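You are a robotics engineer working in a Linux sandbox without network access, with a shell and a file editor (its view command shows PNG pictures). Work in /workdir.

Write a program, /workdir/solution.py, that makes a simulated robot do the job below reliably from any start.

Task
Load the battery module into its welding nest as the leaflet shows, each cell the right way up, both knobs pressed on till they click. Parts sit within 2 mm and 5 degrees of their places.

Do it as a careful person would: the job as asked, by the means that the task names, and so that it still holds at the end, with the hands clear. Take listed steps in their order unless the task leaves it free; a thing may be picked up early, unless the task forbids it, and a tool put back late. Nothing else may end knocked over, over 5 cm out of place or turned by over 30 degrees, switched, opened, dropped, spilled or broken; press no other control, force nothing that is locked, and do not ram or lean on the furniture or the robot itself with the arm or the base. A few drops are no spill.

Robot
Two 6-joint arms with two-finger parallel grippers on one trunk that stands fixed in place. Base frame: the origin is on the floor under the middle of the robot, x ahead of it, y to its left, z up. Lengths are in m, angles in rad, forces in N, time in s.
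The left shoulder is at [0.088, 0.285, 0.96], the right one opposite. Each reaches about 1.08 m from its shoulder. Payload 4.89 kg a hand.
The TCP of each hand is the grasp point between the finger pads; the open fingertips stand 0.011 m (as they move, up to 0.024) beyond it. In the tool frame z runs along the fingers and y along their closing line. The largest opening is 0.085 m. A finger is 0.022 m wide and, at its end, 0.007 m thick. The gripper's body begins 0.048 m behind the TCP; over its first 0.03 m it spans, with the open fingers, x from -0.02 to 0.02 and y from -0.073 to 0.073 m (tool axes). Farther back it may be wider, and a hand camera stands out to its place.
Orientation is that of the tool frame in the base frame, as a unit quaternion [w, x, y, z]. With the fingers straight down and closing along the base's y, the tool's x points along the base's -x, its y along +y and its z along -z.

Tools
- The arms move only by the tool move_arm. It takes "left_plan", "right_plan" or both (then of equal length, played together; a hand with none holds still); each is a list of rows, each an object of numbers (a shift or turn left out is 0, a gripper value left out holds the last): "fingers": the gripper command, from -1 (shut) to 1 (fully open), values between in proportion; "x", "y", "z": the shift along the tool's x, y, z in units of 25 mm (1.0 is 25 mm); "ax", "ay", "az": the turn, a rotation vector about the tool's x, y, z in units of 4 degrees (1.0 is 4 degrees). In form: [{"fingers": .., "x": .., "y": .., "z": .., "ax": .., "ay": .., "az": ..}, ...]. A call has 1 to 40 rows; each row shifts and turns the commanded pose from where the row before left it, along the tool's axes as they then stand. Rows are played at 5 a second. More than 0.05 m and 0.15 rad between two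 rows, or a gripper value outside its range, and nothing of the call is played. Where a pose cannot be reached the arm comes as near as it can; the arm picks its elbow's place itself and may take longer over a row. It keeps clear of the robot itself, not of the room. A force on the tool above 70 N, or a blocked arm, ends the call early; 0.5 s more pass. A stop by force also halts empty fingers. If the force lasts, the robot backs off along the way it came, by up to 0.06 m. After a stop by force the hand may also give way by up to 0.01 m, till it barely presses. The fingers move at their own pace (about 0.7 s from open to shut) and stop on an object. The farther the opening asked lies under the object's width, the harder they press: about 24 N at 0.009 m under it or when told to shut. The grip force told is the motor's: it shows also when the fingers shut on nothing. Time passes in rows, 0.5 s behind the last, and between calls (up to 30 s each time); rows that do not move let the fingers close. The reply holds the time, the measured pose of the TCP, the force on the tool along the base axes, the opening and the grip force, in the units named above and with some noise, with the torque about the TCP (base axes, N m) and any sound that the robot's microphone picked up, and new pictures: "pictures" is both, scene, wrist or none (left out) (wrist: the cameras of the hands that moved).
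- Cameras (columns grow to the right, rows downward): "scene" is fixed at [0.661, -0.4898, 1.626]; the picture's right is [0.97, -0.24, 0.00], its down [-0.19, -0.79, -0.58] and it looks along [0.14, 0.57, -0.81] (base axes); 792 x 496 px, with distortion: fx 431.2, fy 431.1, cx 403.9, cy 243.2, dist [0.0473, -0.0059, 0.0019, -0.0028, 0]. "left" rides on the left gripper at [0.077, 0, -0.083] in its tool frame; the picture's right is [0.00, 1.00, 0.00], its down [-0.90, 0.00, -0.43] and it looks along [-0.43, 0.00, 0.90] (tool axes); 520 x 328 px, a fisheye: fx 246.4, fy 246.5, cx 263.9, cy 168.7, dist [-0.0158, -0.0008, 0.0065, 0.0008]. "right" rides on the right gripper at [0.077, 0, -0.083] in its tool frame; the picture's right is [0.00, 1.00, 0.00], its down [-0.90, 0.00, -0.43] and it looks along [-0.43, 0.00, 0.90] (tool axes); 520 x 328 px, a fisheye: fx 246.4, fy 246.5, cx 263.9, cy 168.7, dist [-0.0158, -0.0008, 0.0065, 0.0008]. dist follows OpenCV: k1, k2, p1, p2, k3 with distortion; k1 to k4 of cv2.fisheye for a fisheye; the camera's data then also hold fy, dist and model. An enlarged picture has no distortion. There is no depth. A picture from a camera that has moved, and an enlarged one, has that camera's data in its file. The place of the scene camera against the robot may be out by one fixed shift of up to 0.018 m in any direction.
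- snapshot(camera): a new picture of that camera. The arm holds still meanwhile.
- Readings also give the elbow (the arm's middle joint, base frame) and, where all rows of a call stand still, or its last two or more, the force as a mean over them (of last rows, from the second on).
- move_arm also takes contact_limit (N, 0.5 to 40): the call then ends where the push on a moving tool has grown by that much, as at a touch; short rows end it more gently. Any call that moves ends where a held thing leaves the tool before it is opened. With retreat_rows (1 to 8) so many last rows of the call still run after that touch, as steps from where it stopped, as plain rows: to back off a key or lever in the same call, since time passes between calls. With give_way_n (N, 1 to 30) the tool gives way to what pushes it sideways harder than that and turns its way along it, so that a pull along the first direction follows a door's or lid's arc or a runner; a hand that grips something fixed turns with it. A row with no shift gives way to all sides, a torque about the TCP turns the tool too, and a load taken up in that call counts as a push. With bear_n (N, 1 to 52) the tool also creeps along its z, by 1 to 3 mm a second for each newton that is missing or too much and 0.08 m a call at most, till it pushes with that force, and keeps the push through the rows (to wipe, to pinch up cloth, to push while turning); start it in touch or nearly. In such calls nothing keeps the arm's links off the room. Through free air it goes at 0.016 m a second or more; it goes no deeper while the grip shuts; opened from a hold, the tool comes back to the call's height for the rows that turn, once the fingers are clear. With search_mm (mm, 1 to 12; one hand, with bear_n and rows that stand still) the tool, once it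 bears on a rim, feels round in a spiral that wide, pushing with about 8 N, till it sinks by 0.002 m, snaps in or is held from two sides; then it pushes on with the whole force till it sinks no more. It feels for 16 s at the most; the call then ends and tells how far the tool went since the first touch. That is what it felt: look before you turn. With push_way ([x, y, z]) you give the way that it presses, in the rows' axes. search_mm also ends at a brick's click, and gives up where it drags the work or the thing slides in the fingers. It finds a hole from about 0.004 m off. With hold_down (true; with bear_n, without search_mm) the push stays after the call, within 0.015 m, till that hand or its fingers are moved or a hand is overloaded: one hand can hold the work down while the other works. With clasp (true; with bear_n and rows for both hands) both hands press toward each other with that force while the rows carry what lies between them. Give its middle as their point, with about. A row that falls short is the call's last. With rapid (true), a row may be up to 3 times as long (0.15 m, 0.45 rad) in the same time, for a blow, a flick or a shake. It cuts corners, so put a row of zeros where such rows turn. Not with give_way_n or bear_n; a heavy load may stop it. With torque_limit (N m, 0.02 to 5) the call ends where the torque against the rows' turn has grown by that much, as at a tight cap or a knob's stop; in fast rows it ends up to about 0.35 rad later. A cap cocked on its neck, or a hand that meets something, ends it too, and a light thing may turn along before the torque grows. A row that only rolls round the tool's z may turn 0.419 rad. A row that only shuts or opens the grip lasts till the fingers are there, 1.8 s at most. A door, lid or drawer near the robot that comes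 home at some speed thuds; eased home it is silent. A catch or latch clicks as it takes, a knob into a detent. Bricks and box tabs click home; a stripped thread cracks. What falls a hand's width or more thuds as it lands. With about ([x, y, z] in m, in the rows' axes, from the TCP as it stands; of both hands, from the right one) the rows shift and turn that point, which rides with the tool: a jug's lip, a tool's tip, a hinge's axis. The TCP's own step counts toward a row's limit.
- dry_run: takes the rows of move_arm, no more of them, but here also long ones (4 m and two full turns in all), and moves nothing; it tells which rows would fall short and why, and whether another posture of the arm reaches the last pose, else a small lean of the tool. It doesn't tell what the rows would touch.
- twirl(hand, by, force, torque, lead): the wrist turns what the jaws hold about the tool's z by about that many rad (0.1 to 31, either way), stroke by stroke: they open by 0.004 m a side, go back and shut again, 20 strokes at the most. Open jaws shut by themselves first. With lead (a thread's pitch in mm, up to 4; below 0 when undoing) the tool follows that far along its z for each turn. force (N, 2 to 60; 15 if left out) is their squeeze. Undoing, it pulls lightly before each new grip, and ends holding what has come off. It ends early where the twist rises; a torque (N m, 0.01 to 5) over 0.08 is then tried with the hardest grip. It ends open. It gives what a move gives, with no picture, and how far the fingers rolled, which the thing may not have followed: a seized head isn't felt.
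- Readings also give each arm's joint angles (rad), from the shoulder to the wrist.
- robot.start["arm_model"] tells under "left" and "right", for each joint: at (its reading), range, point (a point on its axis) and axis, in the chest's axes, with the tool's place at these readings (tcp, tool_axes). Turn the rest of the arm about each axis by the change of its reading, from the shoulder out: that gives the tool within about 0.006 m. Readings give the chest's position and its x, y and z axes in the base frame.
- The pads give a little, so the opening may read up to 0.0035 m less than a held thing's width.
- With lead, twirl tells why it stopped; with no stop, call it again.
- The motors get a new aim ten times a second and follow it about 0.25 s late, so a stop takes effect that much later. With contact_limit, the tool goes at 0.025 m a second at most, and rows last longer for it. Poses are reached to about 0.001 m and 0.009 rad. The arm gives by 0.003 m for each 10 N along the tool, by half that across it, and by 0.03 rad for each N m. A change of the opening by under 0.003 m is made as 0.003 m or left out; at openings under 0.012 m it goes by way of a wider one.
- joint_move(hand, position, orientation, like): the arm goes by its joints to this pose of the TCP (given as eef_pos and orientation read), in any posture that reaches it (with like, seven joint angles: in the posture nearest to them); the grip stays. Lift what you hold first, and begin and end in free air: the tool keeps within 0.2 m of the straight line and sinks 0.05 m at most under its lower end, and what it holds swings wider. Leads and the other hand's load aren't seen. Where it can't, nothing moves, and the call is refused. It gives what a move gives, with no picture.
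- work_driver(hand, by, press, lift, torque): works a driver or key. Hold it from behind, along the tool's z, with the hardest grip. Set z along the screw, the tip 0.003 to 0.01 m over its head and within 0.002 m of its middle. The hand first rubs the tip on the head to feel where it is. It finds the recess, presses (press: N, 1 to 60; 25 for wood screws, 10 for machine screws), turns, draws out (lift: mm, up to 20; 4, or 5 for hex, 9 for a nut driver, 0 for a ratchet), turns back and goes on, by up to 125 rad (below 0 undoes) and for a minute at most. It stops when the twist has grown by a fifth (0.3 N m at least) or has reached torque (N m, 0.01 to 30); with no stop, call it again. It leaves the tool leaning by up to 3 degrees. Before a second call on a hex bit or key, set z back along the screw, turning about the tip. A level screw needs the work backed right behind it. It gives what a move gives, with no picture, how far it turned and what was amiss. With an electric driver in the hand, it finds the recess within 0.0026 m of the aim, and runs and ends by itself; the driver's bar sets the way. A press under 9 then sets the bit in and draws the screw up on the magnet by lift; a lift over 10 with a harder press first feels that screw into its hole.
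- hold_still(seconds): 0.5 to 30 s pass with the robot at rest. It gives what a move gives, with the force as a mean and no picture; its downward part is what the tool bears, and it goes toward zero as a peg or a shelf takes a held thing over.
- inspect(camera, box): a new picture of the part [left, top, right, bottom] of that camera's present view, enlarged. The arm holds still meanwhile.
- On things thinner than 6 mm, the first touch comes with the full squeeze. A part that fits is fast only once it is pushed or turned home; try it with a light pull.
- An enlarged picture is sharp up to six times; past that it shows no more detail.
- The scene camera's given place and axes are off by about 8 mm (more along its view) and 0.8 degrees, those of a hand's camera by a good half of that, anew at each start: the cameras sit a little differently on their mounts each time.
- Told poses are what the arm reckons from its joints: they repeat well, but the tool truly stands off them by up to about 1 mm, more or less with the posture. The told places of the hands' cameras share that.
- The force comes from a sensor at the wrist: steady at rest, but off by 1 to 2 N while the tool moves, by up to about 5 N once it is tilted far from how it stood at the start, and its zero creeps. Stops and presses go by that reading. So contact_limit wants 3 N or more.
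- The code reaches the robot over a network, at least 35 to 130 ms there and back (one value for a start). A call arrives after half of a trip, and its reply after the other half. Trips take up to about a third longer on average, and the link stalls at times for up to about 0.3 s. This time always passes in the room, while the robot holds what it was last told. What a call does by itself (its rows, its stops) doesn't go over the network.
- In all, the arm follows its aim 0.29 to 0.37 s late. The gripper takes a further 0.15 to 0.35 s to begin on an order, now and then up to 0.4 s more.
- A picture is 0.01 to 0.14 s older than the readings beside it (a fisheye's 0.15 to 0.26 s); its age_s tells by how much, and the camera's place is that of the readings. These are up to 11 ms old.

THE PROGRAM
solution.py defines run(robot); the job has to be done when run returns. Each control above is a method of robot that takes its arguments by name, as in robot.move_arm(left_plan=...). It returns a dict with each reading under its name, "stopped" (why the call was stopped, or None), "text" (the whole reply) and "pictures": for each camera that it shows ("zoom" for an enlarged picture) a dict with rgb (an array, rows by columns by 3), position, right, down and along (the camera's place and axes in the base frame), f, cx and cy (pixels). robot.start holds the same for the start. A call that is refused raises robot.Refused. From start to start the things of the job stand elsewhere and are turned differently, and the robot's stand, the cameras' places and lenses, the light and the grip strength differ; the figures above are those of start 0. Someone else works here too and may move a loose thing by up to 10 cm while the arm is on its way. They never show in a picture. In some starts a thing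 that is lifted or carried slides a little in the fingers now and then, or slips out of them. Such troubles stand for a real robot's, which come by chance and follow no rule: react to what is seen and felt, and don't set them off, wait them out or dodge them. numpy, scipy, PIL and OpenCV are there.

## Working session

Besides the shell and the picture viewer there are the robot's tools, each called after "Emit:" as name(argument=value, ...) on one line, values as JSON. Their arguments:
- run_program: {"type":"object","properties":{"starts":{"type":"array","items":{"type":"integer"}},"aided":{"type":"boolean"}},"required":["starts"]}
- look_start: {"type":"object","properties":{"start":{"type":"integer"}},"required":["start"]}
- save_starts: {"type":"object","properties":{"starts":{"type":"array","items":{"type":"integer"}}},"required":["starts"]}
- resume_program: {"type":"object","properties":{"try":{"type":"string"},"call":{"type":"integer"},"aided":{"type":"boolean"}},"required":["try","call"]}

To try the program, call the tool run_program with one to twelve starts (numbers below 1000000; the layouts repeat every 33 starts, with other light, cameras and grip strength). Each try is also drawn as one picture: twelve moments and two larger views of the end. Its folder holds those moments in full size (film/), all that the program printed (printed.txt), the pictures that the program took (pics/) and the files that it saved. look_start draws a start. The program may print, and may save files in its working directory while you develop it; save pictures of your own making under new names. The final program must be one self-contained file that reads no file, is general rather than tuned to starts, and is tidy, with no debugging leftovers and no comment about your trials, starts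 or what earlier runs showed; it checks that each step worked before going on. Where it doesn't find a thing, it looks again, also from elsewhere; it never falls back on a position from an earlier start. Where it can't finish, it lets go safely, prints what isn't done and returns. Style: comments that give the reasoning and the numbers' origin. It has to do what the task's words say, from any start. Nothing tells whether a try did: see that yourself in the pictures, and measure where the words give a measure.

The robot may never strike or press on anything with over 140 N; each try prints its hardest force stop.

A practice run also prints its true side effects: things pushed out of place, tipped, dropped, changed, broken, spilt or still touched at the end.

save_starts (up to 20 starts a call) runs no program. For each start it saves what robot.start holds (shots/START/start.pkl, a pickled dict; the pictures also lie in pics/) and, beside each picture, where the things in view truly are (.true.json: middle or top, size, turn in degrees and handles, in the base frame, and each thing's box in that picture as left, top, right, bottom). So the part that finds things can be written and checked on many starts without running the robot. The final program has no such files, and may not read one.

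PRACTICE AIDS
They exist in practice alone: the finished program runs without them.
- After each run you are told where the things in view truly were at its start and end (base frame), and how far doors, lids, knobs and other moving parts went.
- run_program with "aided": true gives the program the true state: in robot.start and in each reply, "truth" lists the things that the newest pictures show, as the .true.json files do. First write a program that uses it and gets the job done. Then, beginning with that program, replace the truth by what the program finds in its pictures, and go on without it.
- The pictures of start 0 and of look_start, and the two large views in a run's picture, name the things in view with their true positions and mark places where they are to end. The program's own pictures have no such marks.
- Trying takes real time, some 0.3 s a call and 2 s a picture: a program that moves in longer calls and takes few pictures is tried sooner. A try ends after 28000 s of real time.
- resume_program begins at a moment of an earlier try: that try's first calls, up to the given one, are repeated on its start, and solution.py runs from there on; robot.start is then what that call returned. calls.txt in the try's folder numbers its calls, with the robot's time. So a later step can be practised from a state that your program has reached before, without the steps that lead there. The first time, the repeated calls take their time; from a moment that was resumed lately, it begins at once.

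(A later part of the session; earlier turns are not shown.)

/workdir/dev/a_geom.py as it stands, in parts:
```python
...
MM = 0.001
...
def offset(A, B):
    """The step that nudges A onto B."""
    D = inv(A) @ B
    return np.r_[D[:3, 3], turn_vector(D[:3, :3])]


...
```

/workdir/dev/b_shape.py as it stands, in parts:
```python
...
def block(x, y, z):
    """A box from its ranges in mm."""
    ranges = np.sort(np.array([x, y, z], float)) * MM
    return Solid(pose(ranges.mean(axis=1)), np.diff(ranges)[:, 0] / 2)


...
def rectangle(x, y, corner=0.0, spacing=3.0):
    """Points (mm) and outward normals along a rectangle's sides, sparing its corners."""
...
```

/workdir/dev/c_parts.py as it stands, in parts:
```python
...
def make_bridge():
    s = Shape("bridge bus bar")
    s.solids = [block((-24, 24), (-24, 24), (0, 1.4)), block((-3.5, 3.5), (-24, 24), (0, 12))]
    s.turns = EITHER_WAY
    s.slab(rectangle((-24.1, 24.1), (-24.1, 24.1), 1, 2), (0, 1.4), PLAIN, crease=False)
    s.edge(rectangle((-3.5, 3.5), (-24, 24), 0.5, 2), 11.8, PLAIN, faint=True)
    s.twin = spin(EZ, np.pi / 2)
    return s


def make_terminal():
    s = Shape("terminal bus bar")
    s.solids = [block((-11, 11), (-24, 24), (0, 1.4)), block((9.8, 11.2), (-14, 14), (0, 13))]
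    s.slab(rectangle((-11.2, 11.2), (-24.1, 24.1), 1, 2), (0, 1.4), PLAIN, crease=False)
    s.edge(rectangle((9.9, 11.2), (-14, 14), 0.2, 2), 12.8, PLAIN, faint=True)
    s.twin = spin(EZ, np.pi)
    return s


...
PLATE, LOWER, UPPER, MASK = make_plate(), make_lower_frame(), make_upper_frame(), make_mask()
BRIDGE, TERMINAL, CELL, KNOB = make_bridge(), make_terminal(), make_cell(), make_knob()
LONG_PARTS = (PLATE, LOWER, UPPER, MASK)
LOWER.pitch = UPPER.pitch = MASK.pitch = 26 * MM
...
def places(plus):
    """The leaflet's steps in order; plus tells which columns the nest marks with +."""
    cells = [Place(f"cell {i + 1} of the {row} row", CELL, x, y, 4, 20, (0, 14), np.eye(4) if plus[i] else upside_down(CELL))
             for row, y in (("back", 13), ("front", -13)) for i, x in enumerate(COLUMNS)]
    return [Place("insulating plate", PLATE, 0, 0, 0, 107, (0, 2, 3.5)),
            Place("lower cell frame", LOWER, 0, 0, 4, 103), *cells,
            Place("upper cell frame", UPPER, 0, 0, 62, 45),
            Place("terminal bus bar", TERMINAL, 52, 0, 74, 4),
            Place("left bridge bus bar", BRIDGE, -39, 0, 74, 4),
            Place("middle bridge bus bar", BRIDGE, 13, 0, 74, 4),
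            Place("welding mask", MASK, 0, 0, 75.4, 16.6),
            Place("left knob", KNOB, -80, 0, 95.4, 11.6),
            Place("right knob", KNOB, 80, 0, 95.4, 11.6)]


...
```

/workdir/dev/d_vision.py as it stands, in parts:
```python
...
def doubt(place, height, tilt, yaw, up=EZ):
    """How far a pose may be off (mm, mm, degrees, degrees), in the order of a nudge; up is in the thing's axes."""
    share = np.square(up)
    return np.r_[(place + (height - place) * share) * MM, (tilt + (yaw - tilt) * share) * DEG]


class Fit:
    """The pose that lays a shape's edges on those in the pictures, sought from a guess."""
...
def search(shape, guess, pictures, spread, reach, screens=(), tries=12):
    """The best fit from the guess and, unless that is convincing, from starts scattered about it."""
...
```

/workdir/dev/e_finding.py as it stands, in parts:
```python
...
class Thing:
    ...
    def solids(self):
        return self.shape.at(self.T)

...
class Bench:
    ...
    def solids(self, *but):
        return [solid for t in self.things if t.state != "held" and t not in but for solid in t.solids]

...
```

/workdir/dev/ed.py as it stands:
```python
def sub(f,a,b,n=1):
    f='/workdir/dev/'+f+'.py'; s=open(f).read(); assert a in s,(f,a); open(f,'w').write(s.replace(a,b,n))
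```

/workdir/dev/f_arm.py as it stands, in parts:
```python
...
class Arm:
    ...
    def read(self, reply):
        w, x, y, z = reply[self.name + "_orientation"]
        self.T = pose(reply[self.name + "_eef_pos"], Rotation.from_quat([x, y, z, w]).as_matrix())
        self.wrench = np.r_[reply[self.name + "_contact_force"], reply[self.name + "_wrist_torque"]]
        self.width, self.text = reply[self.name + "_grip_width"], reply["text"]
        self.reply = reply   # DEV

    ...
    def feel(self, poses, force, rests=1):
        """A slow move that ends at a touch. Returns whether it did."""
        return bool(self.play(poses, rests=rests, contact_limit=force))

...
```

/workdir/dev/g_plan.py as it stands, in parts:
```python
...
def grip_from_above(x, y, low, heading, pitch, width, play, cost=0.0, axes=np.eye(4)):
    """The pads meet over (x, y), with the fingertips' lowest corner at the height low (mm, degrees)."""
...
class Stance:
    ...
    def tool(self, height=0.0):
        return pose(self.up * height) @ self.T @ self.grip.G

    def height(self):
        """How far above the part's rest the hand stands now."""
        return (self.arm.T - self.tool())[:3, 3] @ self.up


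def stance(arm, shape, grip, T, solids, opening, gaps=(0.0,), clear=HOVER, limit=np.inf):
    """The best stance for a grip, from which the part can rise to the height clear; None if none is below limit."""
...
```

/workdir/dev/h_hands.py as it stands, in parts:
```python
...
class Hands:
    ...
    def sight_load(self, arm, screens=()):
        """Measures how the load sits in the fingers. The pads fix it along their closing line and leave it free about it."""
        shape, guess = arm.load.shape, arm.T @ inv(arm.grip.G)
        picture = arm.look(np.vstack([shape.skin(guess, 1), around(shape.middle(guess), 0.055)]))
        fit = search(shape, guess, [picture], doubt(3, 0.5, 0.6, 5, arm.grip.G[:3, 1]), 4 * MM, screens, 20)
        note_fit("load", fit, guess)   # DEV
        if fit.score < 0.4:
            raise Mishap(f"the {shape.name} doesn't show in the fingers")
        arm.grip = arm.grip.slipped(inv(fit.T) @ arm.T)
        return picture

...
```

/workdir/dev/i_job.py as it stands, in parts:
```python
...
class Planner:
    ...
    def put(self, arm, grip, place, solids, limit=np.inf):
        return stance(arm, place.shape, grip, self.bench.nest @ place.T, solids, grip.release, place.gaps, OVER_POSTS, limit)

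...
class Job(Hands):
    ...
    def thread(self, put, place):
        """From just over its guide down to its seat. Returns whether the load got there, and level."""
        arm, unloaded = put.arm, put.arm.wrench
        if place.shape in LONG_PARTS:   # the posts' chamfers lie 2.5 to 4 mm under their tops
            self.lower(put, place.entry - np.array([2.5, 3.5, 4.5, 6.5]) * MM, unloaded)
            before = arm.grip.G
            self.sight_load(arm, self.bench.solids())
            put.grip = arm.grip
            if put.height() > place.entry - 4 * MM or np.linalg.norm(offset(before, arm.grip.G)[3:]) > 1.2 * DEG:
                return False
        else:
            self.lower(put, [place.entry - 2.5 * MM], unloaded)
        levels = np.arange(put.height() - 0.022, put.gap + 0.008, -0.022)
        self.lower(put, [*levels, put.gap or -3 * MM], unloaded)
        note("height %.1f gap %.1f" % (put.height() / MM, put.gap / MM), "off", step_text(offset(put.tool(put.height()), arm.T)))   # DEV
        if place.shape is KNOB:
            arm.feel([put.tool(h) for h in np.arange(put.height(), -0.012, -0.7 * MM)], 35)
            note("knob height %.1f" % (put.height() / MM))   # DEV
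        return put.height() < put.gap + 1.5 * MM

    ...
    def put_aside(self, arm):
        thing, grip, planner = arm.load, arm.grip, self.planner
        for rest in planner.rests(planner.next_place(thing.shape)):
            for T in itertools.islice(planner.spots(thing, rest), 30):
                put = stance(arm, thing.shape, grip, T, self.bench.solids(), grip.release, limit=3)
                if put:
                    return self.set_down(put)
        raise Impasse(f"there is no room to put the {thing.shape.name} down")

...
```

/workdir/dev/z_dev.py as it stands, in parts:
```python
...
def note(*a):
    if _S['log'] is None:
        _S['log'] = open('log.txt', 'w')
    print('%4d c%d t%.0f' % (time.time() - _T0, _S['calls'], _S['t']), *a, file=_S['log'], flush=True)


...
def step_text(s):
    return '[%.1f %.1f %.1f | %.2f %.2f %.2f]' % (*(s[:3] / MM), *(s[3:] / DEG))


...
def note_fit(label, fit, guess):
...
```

```bash
cd /workdir && cat dev/f_arm.py dev/g_plan.py dev/z_dev.py dev/build.py dev/fake.py dev/lab.py dev/v.py dev/ed.py
```

```text
# ----------------------------------------------------------------------------------------------
# One arm: moving, gripping and looking.
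# ----------------------------------------------------------------------------------------------

class Mishap(Exception):
    """A step didn't go as planned; the job takes a new look and tries again."""


class Impasse(Exception):
    """No way is left to go on."""


WIDE_OPEN = 85 * MM
# Where the hand's camera is said to sit. The true place is measured at the start (Arm.calibrate).
CAMERA = pose((0.077, 0, -0.083), np.c_[EY, (-0.903, 0, -0.4297), (-0.4297, 0, 0.903)])


def straight(A, B, step=0.04):
    """Poses from A (left out) to B, at most so far apart and within a row's turn."""
    d = offset(A, B)
    n = int(max(np.linalg.norm(d[:3]) / step, np.linalg.norm(d[3:]) / 0.13)) + 1
    return [nudge(A, d * (i + 1) / n) for i in range(n)]


class Arm:
    def __init__(self, robot, name):
        self.robot, self.name = robot, name
        self.model = Kinematics(robot.start["arm_model"][name], robot.start["chest position"])
        self.side = 1 if name == "left" else -1
        view = robot.start["pictures"][name]
        self.focal, self.centre, self.size = view["f"], np.array([view["cx"], view["cy"]]), view["rgb"].shape[1::-1]
        self.home = shift(0.52, 0.45 * self.side, 1.08) @ pointing_down(np.pi)   # out of the other arm's way
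        self.mount, self.white = CAMERA, None
        self.nest = None   # the nest's pose as this arm last saw it; the arms differ by a millimetre or two
        self.load = self.grip = None   # the thing in the hand, and how it is held
        self.read(robot.start)

    def read(self, reply):
        w, x, y, z = reply[self.name + "_orientation"]
        self.T = pose(reply[self.name + "_eef_pos"], Rotation.from_quat([x, y, z, w]).as_matrix())
        self.wrench = np.r_[reply[self.name + "_contact_force"], reply[self.name + "_wrist_torque"]]
        self.width, self.text = reply[self.name + "_grip_width"], reply["text"]
        self.reply = reply   # DEV

    @property
    def joints(self):
        return self.model.joints(self.T, slack=0.5)

    def play(self, poses, opening=None, rests=1, **limits):
        """Moves through the poses, one a row. Returns why it stopped early, or None."""
        # Counting from the measured pose makes up for the 0.7 mm by which friction leaves the joints short.
        steps = [offset(A, B) / np.repeat([0.025, 4 * DEG], 3) for A, B in zip([self.T] + poses, poses)]
        rows = [dict(zip(("x", "y", "z", "ax", "ay", "az"), step.tolist())) for step in steps]
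        self.aim = poses[-1] if poses else self.T   # DEV
        rows += [{} for _ in range(rests)]   # the arm catches up in one; over more, the force is averaged
        if opening is not None:
            rows[0]["fingers"] = float(np.clip(2 * opening / WIDE_OPEN - 1, -1, 1))
        for part in np.array_split(np.arange(len(rows)), -(-len(rows) // 40)):
            reply = self.robot.move_arm(**{self.name + "_plan": [rows[i] for i in part]}, **limits)
            self.read(reply)
            note_move(self, len(part), limits)   # DEV
            if self.load and ("left the tool" in (reply["stopped"] or "") or self.width < self.grip.width - 4.5 * MM):
                lost, self.load = self.load, None
                lost.state = "loose"
                raise Mishap(f"the {lost.shape.name} slipped out of the fingers")
            if reply["stopped"]:
                return reply["stopped"]
        return None

    def move(self, poses, opening=None):
        """A move that should meet nothing."""
        stopped = self.play(poses, opening)
        if stopped:
            raise Mishap(stopped)

    def feel(self, poses, force, rests=1):
        """A slow move that ends at a touch. Returns whether it did."""
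        return bool(self.play(poses, rests=rests, contact_limit=force))

    def fingers(self, opening):
        self.play([], opening)

    def look(self, points):
        """An enlarged picture of the part of the view that holds these points."""
        X = apply(inv(self.T @ self.mount), points)
        u = self.centre + self.focal * unit(X[:, :2]) * np.arctan2(np.hypot(X[:, 0], X[:, 1]), X[:, 2])[:, None]
        # Beyond 200 px from the middle the fisheye darkens; a box under 90 px shows no more detail.
        low, high = np.maximum(self.centre - 200, 0), np.minimum(self.centre + 200, self.size)
        a, b = np.clip(u.min(axis=0) - 6, low, high), np.clip(u.max(axis=0) + 6, low, high)
        half = np.minimum(max((b - a).max() / 2, 45), (high - low) / 2)
        middle = np.clip((a + b) / 2, low + half, high - half)
        reply = self.robot.inspect(camera=self.name, box=[int(v) for v in np.r_[middle - half, middle + half]])
        hand = finger_solids(self.width) + linkage_solids(self.width) + PALM
        screens = [solid.at(self.T).grown(1.2 * MM) for solid in hand]
        picture = Picture(reply["pictures"]["zoom"], self.T, self.mount, screens, self.white)
        note_picture(self, picture, reply)   # DEV
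        return picture

    def look_at_fingers(self):
        picture = self.look(apply(self.T, [(x, y, z) for x in (-0.012, 0.012) for y in (-0.052, 0.052) for z in (-0.03, 0.016)]))
        picture.tool, picture.screens = np.eye(4), []
        return picture

    def calibrate(self, pictures):
        """The camera's true place on the hand, from where it sees the open pads. It may be 14 mm out."""
        pads, spread = make_pads(self.width), doubt(8, 8, 1.5, 1.5)
        starts = [CAMERA @ shift(x * MM, y * MM, z * MM) @ inv(CAMERA) @ PADS_AXES
                  for x in (-5, 0, 5) for y in (-3, 3) for z in (-12, -6, 0, 6, 12)]
        fit = max((Fit(pads, PADS_AXES, pictures, spread, start=start) for start in starts), key=lambda f: f.score)
        note_fit("pads", fit, PADS_AXES)   # DEV
        if fit.score < 0.65:
            raise Mishap(f"the {self.name} camera doesn't show the fingers clearly")
        self.mount = PADS_AXES @ inv(fit.T) @ CAMERA
        return pads, PADS_AXES, doubt(0.1, 0.1, 0.1, 0.1), pictures


# ----------------------------------------------------------------------------------------------
# Planning: how to grip a thing, how the arm stands for it, and which way it travels.
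# ----------------------------------------------------------------------------------------------

HOVER = TABLE + 0.088   # hand and load travel at least this high: 18 mm over a standing cell
OVER_POSTS = TABLE + NEST_THICKNESS + POST_HEIGHT + 0.016
LINK_RADIUS = 0.07


class Grip:
    """How the hand sits on a part: G is the tool's pose in the part's axes."""

    def __init__(self, G, width, play, cost=0.0):
        self.G, self.width, self.cost = G, width, cost
        # Orders under 12 mm go by way of a wider opening, which there may be no room for.
        self.opening, self.release = (max(width + extra, 12.5 * MM) for extra in (2 * play, 6.5 * MM))

    def slipped(self, G):
        return Grip(G, self.width, (self.opening - self.width) / 2)


def grip_from_above(x, y, low, heading, pitch, width, play, cost=0.0, axes=np.eye(4)):
    """The pads meet over (x, y), with the fingertips' lowest corner at the height low (mm, degrees)."""
    G = pointing_down(heading * DEG, pitch * DEG)
    sine, cosine = abs(np.sin(pitch * DEG)), np.cos(pitch * DEG)
    tip = np.r_[(x, y) + 6 * G[:2, 2], low + max(8 * sine, 11 * sine - 3 * cosine)] * MM
    G[:3, 3] = tip - fingertip(width * MM) * G[:3, 2]
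    return Grip(axes @ G, width * MM, play * MM, cost + (pitch / 25) ** 2)


PITCHES = (0, 10, -10, 20, -20, 30, 40)   # leaning the hand adds reach, and lifts the camera over a post


def grips_across(lows, headings=(0,)):
    """A long part is held across its 56 mm, as near its middle as posts and neighbours allow."""
    return [grip_from_above(x, 0, low, heading, pitch, 56, play, (x / 35) ** 2 + extra + (play < 6))
            for x in range(-50, 51, 10) for low, extra in lows for heading in headings for pitch in PITCHES
            for play in (6, 3.5)]


def grips_on_end(length, depth, diameter, axes=np.eye(4)):
    return [grip_from_above(0, 0, length - depth, 0, pitch, diameter, play, play < 6, axes)
            for pitch in PITCHES for play in (6, 3.5)]


GRIPS = {
    # On the rails the fingers can reach past the plate's 4 mm; on the table they must stop short.
    PLATE: grips_across([(-2.5, 0), (0.9, 0.6), (1.8, 2)]),
    LOWER: grips_across([(4, 0), (10, 1)]),
    UPPER: grips_across([(1.5, 0), (4, 1)], (0, 180)),
    MASK: grips_across([(8, 0), (13, 1)]),
    # A cell is held by its last 13 mm: then it is 6 mm into its pocket with the fingers above its neighbours.
    CELL: grips_on_end(70, 13, 21) + grips_on_end(70, 13, 21, upside_down(CELL)),
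    KNOB: grips_on_end(22.5, 18, 22) + grips_on_end(22.5, 12, 22),
    BRIDGE: [grip_from_above(0, y, 4, 90, pitch, 7, 5, abs(y) / 10) for y in (0, -10, 10) for pitch in PITCHES]
    + [grip_from_above(0, 0, 5.5, 0, pitch, 48, 4, 2) for pitch in PITCHES],
    # The tab will stand 12 mm from a post, so the fingers take it near one end.
    TERMINAL: [grip_from_above(10.5, side * y, 4, heading, pitch, 1.2, 5, (y - 10) / 3)
               for y in (11, 13, 15, 17) for side in (-1, 1) for heading in (90, -90) for pitch in PITCHES]
    + [grip_from_above(7, 0, 4.7, heading, pitch, 28, 4, 0.5) for heading in (0, 180) for pitch in PITCHES],
}


def grips_on_side(shape, diameter, alongs):
    """For a round thing that lies: a hand that leans 45 degrees along it can stand it on end."""
    return [grip_from_above(x, 0, low, heading, pitch, diameter, play, extra + (play < 6) - 0.9 * (pitch / 25) ** 2, inv(lying(shape)))
            for x in alongs for heading in (0, 180) for pitch in (0, 20, -20, 35, -35, 45, -45, 55)
            for low, extra in ((2, 0), (5, 1)) for play in (6, 3.5)]


# These serve only to take a thing to a better spot on the table.
SPARE_GRIPS = {
    LOWER: [grip_from_above(80, 0, 33, heading, pitch, 19, 7, 3) for heading in range(0, 360, 20) for pitch in PITCHES + (50,)],
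    CELL: grips_on_side(CELL, 21, (0, 15, -15))
    + [grip_from_above(0, 0, 3, 90, pitch, 70, 4, 2, inv(lying(CELL))) for pitch in PITCHES],
    KNOB: grips_on_side(KNOB, 22, (0,)),
}


@functools.lru_cache
def hand_points(opening_mm):
    """Points on the hand, each with the distance it should keep; the less exact the model, the larger."""
    opening = opening_mm * MM
    groups = ((finger_solids(opening), 4, 0.7), (linkage_solids(opening) + PALM, 8, 2), (HOUSINGS, 12, 6))
    skins = [np.vstack([solid.skin(spacing * MM) for solid in solids]) for solids, spacing, _ in groups]
    return np.vstack(skins), np.concatenate([np.full(len(s), g[2] * MM) for s, g in zip(skins, groups)])


def link_points(arm, q):
    """Middles of balls that hold the forearm and the wrist."""
    elbow, first, second, third, tool = arm.model.links(q)
    return np.vstack([np.linspace(elbow, first, 6), second, third, third + 0.05 * tool[:3, 2]])


def body_solids(arm, T, q, opening):
    balls = [Solid(pose(p), (LINK_RADIUS,) * 3, True) for p in link_points(arm, q)]
    return balls + [solid.at(T) for solid in finger_solids(opening) + linkage_solids(opening) + PALM + HOUSINGS]


def room(points, margins, solids, enough=0.015):
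    """The least distance, beyond their margins, from the points to the solids."""
    low, high = (points - margins[:, None]).min(axis=0) - enough, (points + margins[:, None]).max(axis=0) + enough
    least = enough
    for solid in solids:
        reach = np.abs(solid.T[:3, :3]) @ solid.half
        if (solid.T[:3, 3] + reach > low).all() and (solid.T[:3, 3] - reach < high).all():
            least = min(least, (solid.distance(points) - margins).min())
    return least


def link_room(arm, q, solids):
    links = link_points(arm, q)
    return min(room(links, np.full(len(links), LINK_RADIUS), solids), links[:, 2].min() - LINK_RADIUS - TABLE - 0.015)


def hand_room(arm, T, q, opening, solids):
    points, margins = hand_points(round(opening / MM))
    points = apply(T, points)
    if (points[:, 2] - margins).min() < TABLE:
        return -1.0
    return min(room(points, margins, solids), link_room(arm, q, solids))


def strain(q, near):
    """How awkward a posture is: a stretched elbow, a wrist near its ends, a long way from the posture near."""
    return (2 * ramp(q[2], 0.8, 0.42) + ramp(abs(q[5]), 2.5, 2.95) + ramp(abs(q[4] - np.pi / 2), 0.9, 1.3)
            + 0.12 * np.abs(q - near).sum())


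def postures(arm, shape, grip, T, near, steepest=1.0):
    """The ways in which the arm can have this grip on a part at T: (cost, pose of the part, joints), best first."""
    poses = (T @ turned for turned in shape.turns)
    found = [(P, arm.model.joints(P @ grip.G)) for P in poses if P[2, :3] @ grip.G[:3, 2] <= steepest]
    return sorted(((strain(q, near), P, q) for P, q in found if q is not None), key=lambda item: item[0])


class Stance:
    """A hand at a part that rests at T. It comes and goes along up, and lets go gap above the part's rest."""

    def __init__(self, arm, grip, T, cost, gap, up, rise):
        self.arm, self.grip, self.T, self.cost, self.gap, self.up, self.rise = arm, grip, T, cost, gap, up, rise

    def tool(self, height=0.0):
        return pose(self.up * height) @ self.T @ self.grip.G

    def height(self):
        """How far above the part's rest the hand stands now."""
        return (self.arm.T - self.tool())[:3, 3] @ self.up


def stance(arm, shape, grip, T, solids, opening, gaps=(0.0,), clear=HOVER, limit=np.inf):
    """The best stance for a grip, from which the part can rise to the height clear; None if none is below limit."""
    best, depth = None, clear - shape.skin(T, 1)[:, 2].min()
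    for cost, P, q in postures(arm, shape, grip, T, arm.joints, steepest=-0.45):
        if cost >= limit:
            break
        closing = (P @ grip.G)[:3, 1]
        up = unit(EZ - closing[2] * closing)   # along the pads, so that they slide past the part
        if abs(closing[2]) > 0.5 or arm.model.joints(pose(up * depth / up[2]) @ P @ grip.G) is None:
            continue
        for gap in gaps:
            tool = pose(up * gap) @ P @ grip.G
            free = hand_room(arm, tool, q, opening, solids)
            if free > 0 and hand_room(arm, tool, q, grip.width, []) > 0:
                total = cost + 1.5 * max(1 - free / 0.006, 0) ** 2 + gap / 0.012 + 4 * abs(closing[2])
                if total < limit:
                    best, limit = Stance(arm, grip, P, total, gap, up, depth / up[2]), total
                break
    return best


def cheapest(arm, grips, *steps, limit=np.inf):
    """The grip that is cheapest over all the steps, which give stances: (cost, stances), or None."""
    best = None
    for grip in sorted(grips, key=lambda g: g.cost):
        cost, stances = grip.cost, []
        for step in steps:
            found = step(arm, grip, limit - cost) if cost < limit else None
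< truncated lines 297-339 >
...(P, Q) / 2) for P, Q in zip([A] + across, across)]
        if (all(free(T) > 0.012 for T in across[:-1] + between)
                and all(free(T) > min(0.012, free(end) - 2 * MM) for leg, end in ((out, start), (in_, goal)) for T in leg)):
            return out + out[-1:] + across + across[-1:] * bool(in_) + in_
    return None


def viewpoint(target, distance, heading, pitch):
    """The tool's pose from which its camera sees the target 13 degrees above the middle, clear of the fingers."""
    T = pointing_down(heading, pitch)
    camera = T @ CAMERA @ spin(EX, 13 * DEG)
    return pose(target - distance * camera[:3, 2] - camera[:3, 3]) @ T


def viewpoints(arm, target, distance, headings, pitches, solids):
    """Those of the viewpoints that the arm can take."""
    for heading, pitch in itertools.product(headings, pitches):
        T = viewpoint(target, distance, heading, pitch * DEG)
        q = arm.model.joints(T)
        if q is not None and hand_room(arm, T, q, WIDE_OPEN, solids) > 0.014:
            yield T


def around(target, radius):
    return np.asarray(target) + radius * np.vstack([np.eye(3)[:2], -np.eye(3)[:2]])


def meeting(giver, taker, shape, held, wanted, solids):
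    """Stances for handing a part over in the air, as low over the table as the wrists allow; or None."""
    end = np.sign(-held.G[2, 2]) * giver.side   # the part's z lies roughly across the robot
    spins = (0,) if shape.turns is ANY_WAY else range(0, 360 // len(shape.turns), 20)
    homes = {arm: arm.model.joints(arm.home) for arm in (giver, taker)}
    for z in (0.93, 0.98, 1.03, 1.1):
        options = []
        for azimuth, rise, y, roll in itertools.product(range(-45, 46, 15), range(-45, 46, 15), (0, 0.1, -0.1), spins):
            T = (shift(0.72, y, z) @ spin(EZ, azimuth * DEG) @ spin(EX, (rise - 90 * end) * DEG) @ spin(EZ, roll * DEG)
                 @ inv(shape.solids[0].T))
            ways = [[way for way in postures(arm, shape, grip, T, homes[arm])[:4]
                     if link_points(arm, way[2])[:, 2].min() > HOVER + LINK_RADIUS] for arm, grip in ((giver, held), (taker, wanted))]
            options += [(a[0] + b[0], a, b) for a, b in itertools.product(*ways)]
        for cost, (_, A, qa), (_, B, qb) in sorted(options, key=lambda option: option[0])[:40]:
            # Each hand comes and goes along its own fingers.
            give, take = (Stance(arm, grip, P, cost, 0.0, -(P @ grip.G)[:3, 2], 0.045)
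                          for arm, grip, P in ((giver, held, A), (taker, wanted, B)))
            others = {give: [], take: body_solids(giver, give.tool(), qa, held.width)}
            if cost < 3.5 and all(s.arm.model.joints(s.tool(s.rise)) is not None
                                  and hand_room(s.arm, s.tool(s.rise), q, s.grip.opening, solids) > 0.014
                                  and hand_room(s.arm, s.tool(), q, s.grip.opening, solids + others[s]) > 0.002
                                  for s, q in ((give, qa), (take, qb))):
                return give, take
    return None


# ---- development only ----
import pickle, time, base64, os
RESUME = None
STOP_AT = None
_T0 = time.time()
_S = dict(calls=0, t=0.0, pics=0, log=None, start=None)


def note(*a):
    if _S['log'] is None:
        _S['log'] = open('log.txt', 'w')
    print('%4d c%d t%.0f' % (time.time() - _T0, _S['calls'], _S['t']), *a, file=_S['log'], flush=True)


def where(T):
    return '(%.1f %.1f %.1f) yaw %.1f tilt %.1f' % (*(T[:3, 3] / MM), yaw_of(T) / DEG, tilt_of(T) / DEG)


def step_text(s):
    return '[%.1f %.1f %.1f | %.2f %.2f %.2f]' % (*(s[:3] / MM), *(s[3:] / DEG))


def grip_text(s):
    T = s.tool()
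    return 'G(%.0f %.0f %.0f) pitch %.0f heading %.0f open %.0f gap %.1f cost %.2f+%.2f' % (
        *(s.grip.G[:3, 3] / MM), np.arcsin(np.clip(T[2, 0], -1, 1)) / DEG, yaw_of(T) / DEG, s.grip.opening / MM, s.gap / MM, s.grip.cost, s.cost)


class _Watch:
    def __init__(self, robot):
        self._robot, self.start, self.Refused = robot, robot.start, robot.Refused
        if RESUME:
            saved = pickle.loads(base64.b64decode(RESUME))
            self.start = {**robot.start, **saved['start']}
            _S['calls'] = saved['calls']
        _S['start'] = {k: self.start[k] for k in ('arm_model', 'chest position')}
        _S['start']['pictures'] = {h: {k: (np.zeros(v.shape[:2] + (0,)) if k == 'rgb' else v) for k, v in self.start['pictures'][h].items()} for h in ('left', 'right')}

    def __getattr__(self, name):
        def call(**kw):
            reply = getattr(self._robot, name)(**kw)
            _S['calls'] += 1
            _S['t'] = reply.get('t', _S['t'])
            return reply
        return call


def watch(robot):
    return _Watch(robot)


def note_move(arm, rows, limits):
    r, h = arm.reply, arm.name
    known = ('t:', 'left_', 'right_', 'chest', 'left joints', 'right joints')
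    extra = ' / '.join(l for l in r['text'].splitlines() if l.strip() and not l.startswith(known))
    note('  ', h[0], '%dr' % rows, limits or '', '(%.1f %.1f %.1f)' % tuple(arm.T[:3, 3] / MM), 'err', step_text(offset(arm.aim, arm.T)),
         'F', r[h + '_contact_force'], 'M', r[h + '_wrist_torque'], 'w %.1f' % (arm.width / MM), r[h + '_finger_force'], extra[:400], 'STOP' if r['stopped'] else '')


def note_picture(arm, picture, reply):
    d = reply['pictures']['zoom']
    picture.number = _S['calls']
    os.makedirs('meta', exist_ok=True)
    pickle.dump(dict(f=d['f'], cx=d['cx'], cy=d['cy'], tool=picture.tool, mount=picture.mount, white=picture.white, width=arm.width, hand=arm.name,
                     jpg=cv2.imencode('.jpg', np.asarray(d['rgb']), [cv2.IMWRITE_JPEG_QUALITY, 97])[1].tobytes()), open('meta/%04d.pkl' % picture.number, 'wb'))


def note_fit(label, fit, guess):
    sets = getattr(fit, 'sets', [])
    note('fit', label, fit.shape.name, 'score %.2f merit %.2f n %d' % (fit.score, fit.merit, fit.count), 'moved', step_text(offset(guess, fit.T)),
         'err', step_text(np.minimum(fit.error, 1)), where(fit.T), 'pics', [m.picture.number for m in sets])
    os.makedirs('fits', exist_ok=True)
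    for m in sets:
        p = m.picture
        im = np.clip(np.maximum(p.image, 0) ** 0.7 * 200, 0, 255).astype(np.uint8)
        ok = m.found & (np.abs(m.miss(fit.T)) < 0.3 * MM + 0.5 * m.pixel)
        for a, o in zip(p.pixels(apply(fit.T, m.point)), ok):
            cv2.circle(im, tuple(int(round(v * 16)) for v in a), 18, (0, 255, 0) if o else (255, 0, 255), -1, cv2.LINE_AA, 4)
        cv2.putText(im, '%d %s %.2f' % (p.number, label, fit.score), (4, 16), 0, 0.55, (255, 255, 0), 2)
        cv2.imwrite('fits/%04d_%s.jpg' % (p.number, label), im[..., ::-1])
    pickle.dump(dict(shape=fit.shape.name, T=fit.T, guess=guess, pics=[m.picture.number for m in sets]), open('meta/%04d_%s.fit' % (_S['calls'], label), 'wb'))


_SHAPES = {s.name: s for s in (NEST, LEAFLET, TRAY, RAILS, PLATE, LOWER, UPPER, MASK, BRIDGE, TERMINAL, CELL, KNOB)}


def checkpoint(job):
    b = job.bench
    state = dict(calls=_S['calls'], start=_S['start'], front=b.front, things=[(t.shape.name, t.T, t.state, t.certainty) for t in b.things],
                 arms=[dict(mount=a.mount, white=a.white, nest=a.nest, T=a.T) for a in job.arms],
                 plus=[p.T[2, 2] > 0 for p in job.places[2:7]], placed=[b.things.index(p.thing) if p.thing else None for p in job.places])
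    os.makedirs('meta', exist_ok=True)
    pickle.dump(state, open('meta/%04d.state' % _S['calls'], 'wb'))
    todo = [i for i, p in enumerate(job.places) if not p.thing]
    note('=== checkpoint', job.places[todo[0]].name if todo else 'end')
    if STOP_AT is not None and todo and todo[0] >= STOP_AT:
        raise Impasse('dev stop')


def restore(job, state=None):
    if not RESUME and not state:
        return False
    state = state or pickle.loads(base64.b64decode(RESUME))
    job.bench.front = state['front']
    job.bench.things = []
    for name, T, s, c in state['things']:
        job.bench.things.append(Thing(_SHAPES[name], T, s))
        job.bench.things[-1].certainty = c
    for a, d in zip(job.arms, state['arms']):
        a.__dict__.update({k: v for k, v in d.items() if k != 'T' or not RESUME})
    job.places = places(state['plus'])
    for p, i in zip(job.places, state['placed']):
        p.thing = None if i is None else job.bench.things[i]
    return True
import sys, base64, re
names='a_geom b_shape c_parts d_vision e_finding f_arm g_plan h_hands i_job'.split()
args=dict(a.split('=') if '=' in a else (a,1) for a in sys.argv[1:])
s=''.join(open(f'/workdir/dev/{n}.py').read() for n in names)
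if 'final' in args:
    s=s.replace('''        if not restore(job):   # DEV
            job.prepare()   # DEV
''','''        job.prepare()
''')
    s=''.join(l for l in s.splitlines(True) if not l.rstrip().endswith('# DEV'))
else:
    z=open('/workdir/dev/z_dev.py').read()
    if 'resume' in args: z=z.replace('RESUME = None','RESUME = %r'%base64.b64encode(open(args['resume'],'rb').read()).decode())
    if 'stop' in args: z=z.replace('STOP_AT = None','STOP_AT = '+args['stop'])
    s+=z
    if 'exp' in args: s+=open(args['exp']).read()
compile(s,'solution.py','exec')
open(args.get('out','/workdir/solution.py'),'w').write(s)
print(len(s.splitlines()),'lines')
# offline: a Job on saved things, with a robot that only integrates rows
import sys, os, pickle, time
os.makedirs('/tmp/off',exist_ok=True); os.chdir('/tmp/off')
for f in 'a_geom b_shape c_parts d_vision e_finding f_arm g_plan h_hands i_job z_dev'.split(): exec(compile(open(f'/workdir/dev/{f}.py').read(),f,'exec'))
np.set_printoptions(precision=2,suppress=True,linewidth=160)
class Fake:
    Refused=RuntimeError
    def __init__(s,n=2): s.start=pickle.load(open(f'/workdir/shots/{n}/start.pkl','rb'))
def job_for(n):
    j=Job(Fake(n)); j.bench.front=0.586
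    j.bench.things=[Thing(_SHAPES[a],T,s) for a,T,s in pickle.load(open(f'/workdir/dev/things{n}.pkl','rb'))]
    j.places=places([1,0,1,0,1])
    for a in j.arms: a.T=a.home; a.nest=j.bench.nest
    return j
def job_from(path):
    j=Job(Fake()); restore(j,pickle.load(open(path,'rb')))
    return j
def dry(j,verbose=True):
    out=[]
    for p in j.places:
        for k in range(9):
            if p.thing: break
            t=time.time()
            if not j.bench.of(p.shape,'loose'): out.append(p.name+' MISSING'); p.thing=True; break
            m=next(filter(None,j.planner.moves(p)),None)
            if not m:
                out.append(p.name+' NO WAY '+where(j.bench.of(p.shape,'loose')[0].T)); th=j.bench.of(p.shape,'loose')[0]; th.T=j.bench.nest@p.T; th.state='placed'; p.thing=th; break
            thing,a,b,pl=m; st=[a,b]
            line=' || '.join(s.arm.name[0]+' '+grip_text(s)[(0 if i==0 or a.arm is not b.arm else grip_text(s).index('head')):] for i,s in enumerate(st))+' %.1fs'%(time.time()-t)
            if not pl: out.append('DETOUR %s at %s: %s -> %s %s'%(thing.shape.name,p.name,where(thing.T),where(b.T),line)); thing.T=b.T; continue
            if verbose or a.cost+b.cost+a.grip.cost>5.5: out.append(p.name[:14].ljust(14)+' '+line)
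            if a.arm is not b.arm:
                e=meeting(a.arm,b.arm,p.shape,a.grip,b.grip,j.bench.solids())
                if not e: out.append('   NO MEETING '+p.name)
            thing.T=j.bench.nest@p.T; thing.state='placed'; p.thing=thing
        else: out.append(p.name+' LOOP')
    print('\n'.join(out)); return out
if __name__=='__main__' and sys.argv[0].endswith('fake.py'):
    for n in sys.argv[1:]: print('==',n); t=time.time(); dry(job_for(int(n)) if n.isdigit() else job_from('/workdir/'+n),False); print('%.0fs'%(time.time()-t))
# offline helpers on run folders
exec(open('/workdir/dev/fake.py').read().split("if __name__")[0])
import glob, re
from PIL import Image
def R(r): return glob.glob('/workdir/runs/%03d_*'%r)[0] if isinstance(r,int) else glob.glob('/workdir/runs/'+r+'*')[0]
def pic(r,n,mount=None,white=0):
    d=pickle.load(open(R(r)+'/meta/%04d.pkl'%n,'rb')); d['rgb']=cv2.imdecode(np.frombuffer(d['jpg'],np.uint8),1)
    f=R(r)+'/pics/%03d_zoom.png'%n
    if os.path.exists(f):
        a=np.array(Image.open(f).convert('RGB'))
        if a.shape==d['rgb'].shape and np.abs(a.astype(float)-d['rgb']).mean()<5: d['rgb']=a
    w=d['width']; sc=[s.at(d['tool']).grown(1.2*MM) for s in finger_solids(w)+linkage_solids(w)+PALM]
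    p=Picture(d,d['tool'],d['mount'] if mount is None else mount,sc,d['white'] if white==0 else white); p.number=n; p.d=d; return p
def fitrec(r,n,label): 
    d=pickle.load(open(R(r)+'/meta/%04d_%s.fit'%(n,label),'rb')); d['shape']=_SHAPES.get(d['shape']); return d
def overlay(p,items,scale=1,screens=(),gamma=0.7):
    im=np.clip(np.maximum(p.image,0)**gamma*200,0,255).astype(np.uint8)
    im=cv2.resize(im,None,fx=scale,fy=scale,interpolation=cv2.INTER_CUBIC) if scale!=1 else im.copy()
    for shape,T in items:
        m=Matches(p,shape,T,0.7*MM,screens)
        if not m.count: continue
        u=p.pixels(apply(T,m.point)); ok=m.found&(np.abs(m.miss(T))<0.3*MM+0.5*m.pixel)
        for a,o in zip(u,ok): cv2.circle(im,tuple(int(round(v*16)) for v in (a+0.5)*scale-0.5),18,(0,255,0) if o else (255,0,255),-1,cv2.LINE_AA,4)
    return im
def crop(p,shape,T,size=400,screens=(),pad=1.25,draw=True):
    u=p.pixels(shape.skin(T,1)); c=(u.min(0)+u.max(0))/2; h=(u.max(0)-u.min(0)).max()/2*pad; k=size/2/h
    im=overlay(p,[(shape,T)]*draw,k,screens); M=np.float32([[1,0,size/2-c[0]*k],[0,1,size/2-c[1]*k]]); return cv2.warpAffine(im,M,(size,size))
def show(ims,cols,out='/workdir/view/a.png'):
    h=max(i.shape[0] for i in ims);w=max(i.shape[1] for i in ims)
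    W=np.zeros((h*((len(ims)+cols-1)//cols),w*cols,3),np.uint8)
    for k,i in enumerate(ims): W[(k//cols)*h:(k//cols)*h+i.shape[0],(k%cols)*w:(k%cols)*w+i.shape[1]]=i
    Image.fromarray(W).save(out)
def surveys(r):
    """lists of picture numbers that precede each take_stock"""
    L=open(R(r)+'/log.txt').read(); ends=sorted({int(c) for c in re.findall(r' c(\d+) t\d+ found',L)})
    ns=sorted(int(os.path.basename(f)[:4]) for f in glob.glob(R(r)+'/meta/*.pkl'))
    return [[n for n in ns if n<=e][-8:] for e in ends]
# montage of fit overlays: v.py RUN cols scale patterns...
import sys,glob
from PIL import Image
d=glob.glob('/workdir/runs/'+sys.argv[1]+'*')[0]; cols=int(sys.argv[2]); sc=float(sys.argv[3]); F=[]
for a in sys.argv[4:]:
    F+=sorted(glob.glob(d+'/fits/%04d_*'%int(a))) if a.isdigit() else glob.glob(d+'/pics/%03d_zoom.png'%int(a[1:])) if a[0]=='p' and a[1:].isdigit() else sorted(glob.glob(d+'/fits/*_%s.jpg'%a))
ims=[Image.open(f).convert('RGB') for f in F]; ims=[i.resize((int(i.width*sc),int(i.height*sc)),Image.LANCZOS) for i in ims]
w=max(i.width for i in ims);h=max(i.height for i in ims); W=Image.new('RGB',(w*cols,h*((len(ims)+cols-1)//cols)))
for k,i in enumerate(ims): W.paste(i,((k%cols)*w,(k//cols)*h))
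W.save('/workdir/view/a.png')
def sub(f,a,b,n=1):
    f='/workdir/dev/'+f+'.py'; s=open(f).read(); assert a in s,(f,a); open(f,'w').write(s.replace(a,b,n))
```

```bash
cd /workdir && sed -n 178,235p dev/g_plan.py; grep -n "c36[0-9]\|c37[0-9]" runs/016_start29/log.txt | cut -c1-260 | head -60
```

```text
        cost, stances = grip.cost, []
        for step in steps:
            found = step(arm, grip, limit - cost) if cost < limit else None
            if not found:
                break
            cost, stances = cost + found.cost, stances + [found]
        else:
            best, limit = (cost, stances), cost
    return best


def sweep(arm, A, B):
    """Poses from A to B with all joints turning evenly, or None if one is out of reach."""
    a, b = arm.model.joints(A, slack=0.5), arm.model.joints(B, slack=0.05)
    if a is None or b is None:
        return None
    for n in itertools.count(1):
        poses = [arm.model.forward(a + (b - a) * i / n) for i in range(n + 1)]
        steps = np.array([offset(P, Q) for P, Q in zip(poses, poses[1:])])
        if np.linalg.norm(steps[:, :3], axis=1).max() < 0.045 and np.linalg.norm(steps[:, 3:], axis=1).max() < 0.14:
            return poses[1:-1] + [B]


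def route(arm, goal, solids):
    """Poses that take hand and load to the goal clear of everything: directly, else higher or nearer the robot."""
    points, margins = hand_points(round(arm.width / MM))
    if arm.load:
        skin = arm.load.shape.skin(inv(arm.grip.G))
        points, margins = np.vstack([points, skin]), np.r_[margins, np.zeros(len(skin))]
    lowest = lambda T: apply(T, points)[:, 2].min()

    def free(T):
        q = arm.model.joints(T, slack=0.15)
        if q is None:
            return -1.0
        return min(room(apply(T, points), margins, solids), link_room(arm, q, solids), lowest(T) - HOVER + 0.02)

    start = arm.T
    for back, height in itertools.product((0, 0.08, 0.2), (0, 0.89, 0.96, 1.05)):
        A, B = (shift(-back, 0, max(height - lowest(T), 0)) @ T for T in (start, goal))
        across = sweep(arm, A, B)
        if across is None:
            continue
        # The arm lags by 0.3 s and cuts corners, hence 12 mm of room and a pause at each corner.
        out, in_ = ([] if apart(P, Q) < MM else straight(P, Q) for P, Q in ((start, A), (B, goal)))
        between = [nudge(P, offset(P, Q) / 2) for P, Q in zip([A] + across, across)]
        if (all(free(T) > 0.012 for T in across[:-1] + between)
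                and all(free(T) > min(0.012, free(end) - 2 * MM) for leg, end in ((out, start), (in_, goal)) for T in leg)):
            return out + out[-1:] + across + across[-1:] * bool(in_) + in_
    return None


def viewpoint(target, distance, heading, pitch):
    """The tool's pose from which its camera sees the target 13 degrees above the middle, clear of the fingers."""
    T = pointing_down(heading, pitch)
    camera = T @ CAMERA @ spin(EX, 13 * DEG)
    return pose(target - distance * camera[:3, 2] - camera[:3, 3]) @ T

498:1038 c360 t767 fit seated terminal bus bar score 1.00 merit 0.87 n 43 moved [0.0 -0.3 0.5 | -0.01 0.25 -0.26] err [0.5 0.2 0.9 | 1.01 0.64 0.67] (835.1 -92.1 830.2) yaw -90.5 tilt 0.2 pics [360]
499:1038 c360 t767 === checkpoint left bridge bus bar
500:1038 c360 t767 fetch bridge bus bar (642.3 47.7 740.0) yaw 64.8 tilt 0.0 right G(-0 3 29) pitch -10 heading -25 open 17 gap 0.0 cost 0.16+0.25
501:1041 c361 t770    r 10r  (644.8 46.8 856.6) err [-0.4 -0.2 0.8 | -0.27 0.20 0.11] F [0.0, 0.0, 0.2] M [0.02, 0.0, 0.0] w 16.8 0.0  
502:1042 c362 t770 fit sight bridge bus bar score 0.96 merit 0.95 n 89 moved [-0.1 -0.8 -0.2 | -0.04 -0.07 0.09] err [0.1 0.3 0.5 | 0.28 0.27 0.32] (643.1 47.2 739.8) yaw 64.9 tilt 0.0 pics [362]
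503:1046 c363 t775    r 22r {'contact_limit': 4} (646.2 45.4 768.7) err [0.5 0.3 0.3 | -0.00 0.20 -0.29] F [-0.7, -0.1, 0.2] M [0.02, -0.1, 0.02] w 16.8 0.0  
504:1047 c364 t777    r 1r  (646.2 45.4 768.8) err [-0.0 -0.0 -0.1 | 0.00 0.00 0.00] F [-0.4, 0.0, 0.0] M [0.01, -0.05, 0.01] w 8.0 25.6  
505:1050 c365 t779    r 9r  (646.3 45.1 858.0) err [0.6 0.5 -0.8 | -0.05 -0.24 0.30] F [-0.6, -0.3, -1.1] M [0.06, -0.08, -0.03] w 8.0 25.6  
506:1050 c365 t779 put left bridge bus bar right G(-0 3 29) pitch -10 heading 180 open 17 gap 0.0 cost 0.16+0.74
507:1059 c366 t785    r 26r  (832.7 -0.6 906.8) err [-0.0 0.5 0.4 | -0.30 0.13 -0.33] F [-0.6, 0.3, -0.8] M [-0.02, -0.08, -0.01] w 8.0 26.1  
508:1060 c367 t785 fit load bridge bus bar score 0.98 merit 0.71 n 61 moved [0.1 -0.8 1.9 | 0.63 -0.06 -0.09] err [0.1 0.8 0.5 | 2.40 0.52 0.40] (836.6 -0.4 879.4) yaw 90.0 tilt 0.8 pics [367]
509:1060 c367 t785 fit stack stack score 0.86 merit 0.53 n 383 moved [-0.3 -0.3 -0.2 | -0.01 -0.00 -0.03] err [0.1 0.1 0.3 | 0.05 0.05 0.09] (834.9 -39.9 755.6) yaw -90.2 tilt 0.0 pics [367]
510:1064 c368 t788    r 9r {'contact_limit': 4} (830.9 -0.8 870.0) err [-0.1 0.1 -0.0 | 0.27 -0.16 0.20] F [-0.1, 0.2, -1.1] M [-0.01, -0.03, 0.0] w 8.0 25.9  
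511:1065 c369 t788 fit load bridge bus bar score 0.92 merit 0.67 n 61 moved [-0.0 0.7 0.5 | 0.84 -0.03 0.01] err [0.2 0.9 0.6 | 2.65 0.54 0.44] (834.6 -0.9 843.2) yaw 89.6 tilt 0.7 pics [369]
512:1065 c369 t788 fit stack stack score 0.85 merit 0.51 n 406 moved [-0.1 0.1 -0.2 | 0.00 -0.00 -0.04] err [0.1 0.1 0.3 | 0.05 0.05 0.09] (835.2 -40.1 755.6) yaw -90.2 tilt 0.0 pics [369]
513:1067 c370 t790    r 5r {'contact_limit': 4} (831.3 -1.1 864.2) err [0.1 -0.1 0.1 | -0.10 -0.01 0.21] F [-0.3, 0.3, -0.7] M [-0.02, -0.04, 0.0] w 8.0 25.5  
514:1073 c371 t792    r 10r {'contact_limit': 10} (831.2 -1.3 858.6) err [-0.1 -0.2 -0.8 | 0.00 0.00 0.00] F [-0.1, 0.1, 0.2] M [0.0, 0.0, 0.01] w 8.0 25.6  
515:1073 c371 t792    lower 2.3 [ 0.2  -0.2   0.9   0.02  0.04  0.01]
516:1083 c372 t795    r 9r {'contact_limit': 10} (831.4 -1.1 858.2) err [-1.2 0.2 -4.7 | 0.00 0.11 -0.00] F [-1.4, -0.6, 9.4] M [-0.01, 0.14, 0.03] w 8.0 26.1  
517:1083 c372 t795 height 1.9 gap 0.0 off [-0.0 -0.1 0.0 | -0.10 0.10 0.21]
518:1086 c373 t796    r 3r {'contact_limit': 20} (831.3 -1.2 858.8) err [1.2 -0.1 5.4 | -0.00 -0.11 0.00] F [-0.1, 0.1, -0.9] M [0.0, -0.01, 0.01] w 8.0 25.6  
519:1087 c374 t798    r 4r {'contact_limit': 4} (831.3 -1.2 869.0) err [0.1 -0.2 0.3 | -0.16 -0.01 -0.36] F [-1.0, 0.5, -1.7] M [-0.06, -0.16, -0.02] w 8.0 26.6  
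520:1088 c375 t798 fit load bridge bus bar score 0.95 merit 0.69 n 60 moved [-0.1 -0.3 0.1 | -0.74 -0.01 0.05] err [0.1 0.8 0.6 | 2.75 0.54 0.43] (835.6 -1.2 842.4) yaw 90.2 tilt 0.7 pics [375]
521:1088 c375 t798 fit stack stack score 0.87 merit 0.51 n 371 moved [-0.2 -0.0 -0.1 | -0.00 -0.00 0.04] err [0.1 0.1 0.3 | 0.05 0.05 0.10] (835.1 -40.0 755.6) yaw -90.1 tilt 0.0 pics [375]
522:1090 c376 t800    r 5r {'contact_limit': 4} (830.9 -0.5 864.0) err [0.4 0.4 0.2 | 0.12 -0.06 0.22] F [0.0, 0.3, -0.7] M [-0.03, 0.0, 0.01] w 8.0 25.7  
523:1098 c377 t802    r 10r {'contact_limit': 10} (831.1 -0.6 858.0) err [-0.2 -0.1 -0.2 | -0.01 -0.13 -0.11] F [0.4, 0.4, -0.7] M [-0.05, -0.1, 0.01] w 8.0 25.6  
524:1098 c377 t802    lower 1.7 [ 0.4   0.1   0.   -0.02 -0.1   0.  ]
525:1107 c378 t805    r 8r {'contact_limit': 10} (831.2 -0.5 857.9) err [-1.0 0.1 -4.5 | -0.10 0.13 0.12] F [-1.0, -0.1, 7.0] M [-0.05, 0.05, 0.0] w 8.0 25.9  
526:1107 c378 t805 height 1.6 gap 0.0 off [0.1 0.4 -0.0 | 0.01 -0.06 0.23]
527:1111 c379 t806    r 3r {'contact_limit': 20} (831.2 -0.5 859.4) err [0.9 -0.0 4.8 | 0.11 -0.00 -0.01] F [0.0, 0.3, -0.9] M [-0.02, -0.02, -0.01] w 8.0 25.8  
```

```bash
cd /workdir && cat > /tmp/e1.py <<'EOF'
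exec(open('/workdir/dev/ed.py').read())
sub('h_hands','''        fit = search(shape, guess, [picture], doubt(3, 0.5, 0.6, 5, arm.grip.G[:3, 1]), 4 * MM, screens, 20)
        note_fit("load", fit, guess)   # DEV
''','''        spread = doubt(3, 0.5, 0.6, 5, arm.grip.G[:3, 1])
        fit = search(shape, guess, [picture], spread, 4 * MM, screens, 20)
        if shape in SMALL_PARTS and abs((fit.T - guess)[2, 3]) < 3 * MM:
            note("loose load", step_text(offset(guess, fit.T)), fit.score)   # DEV
            # A small part shows its depth only to 2 mm: unless it has clearly slid, it sits as deep as it was taken.
            fit = Fit(shape, guess, [picture], np.minimum(spread, doubt(3, 0.2, 0.7, 5, guess[2, :3])), 2 * MM, screens, fit.T)
        note_fit("load", fit, guess)   # DEV
''')
sub('c_parts','LONG_PARTS = (PLATE, LOWER, UPPER, MASK)','LONG_PARTS, SMALL_PARTS = (PLATE, LOWER, UPPER, MASK), (BRIDGE, TERMINAL, KNOB)')
sub('c_parts','block((-3.5, 3.5), (-24, 24), (0, 12))','block((-4, 4), (-24, 24), (0, 11.5))')
sub('c_parts','rectangle((-3.5, 3.5), (-24, 24), 0.5, 2), 11.8','rectangle((-3.9, 3.9), (-24, 24), 0.5, 2), 11.5')
sub('c_parts','(-14, 14), (0, 13))','(-14, 14), (0, 12.4))')
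sub('c_parts','0.2, 2), 12.8','0.2, 2), 12.2')
sub('c_parts','52, 0, 74, 4)','52, 0, 74, 4, (0, 1.5, 2.5))')
sub('c_parts','-39, 0, 74, 4)','-39, 0, 74, 4, (0, 1.5, 2.5))')
sub('c_parts','13, 0, 74, 4)','13, 0, 74, 4, (0, 1.5, 2.5))')
sub('g_plan','grip_from_above(0, y, 4, 90, pitch, 7, 5,','grip_from_above(0, y, 4, 90, pitch, 8, 5,')
sub('i_job','return put.height() < put.gap + 1.5 * MM','return put.height() < max(put.gap + 1.5 * MM, 2.3 * MM)   # the lowest rim, a wall of the upper frame, is 4 mm high')
sub('i_job','''put = stance(arm, thing.shape, grip, T, self.bench.solids(), grip.release, limit=3)''','''put = stance(arm, thing.shape, grip, T, self.bench.solids(), grip.release, np.arange(4) * 3 * MM, limit=3.5)''')
sub('i_job','''            arm.feel([put.tool(h) for h in np.arange(put.height(), -0.012, -0.7 * MM)], 35)
''','''            for k in range(4):   # DEV
                arm.feel([put.tool(h) for h in np.arange(put.height(), -0.012, -0.7 * MM)], 10, rests=3)   # DEV
                note("knob height %.1f" % (put.height() / MM), arm.text)   # DEV
''')
EOF
python3 /tmp/e1.py && python3 dev/build.py resume=runs/016_start29/meta/0360.state
```

```text
2126 lines
```

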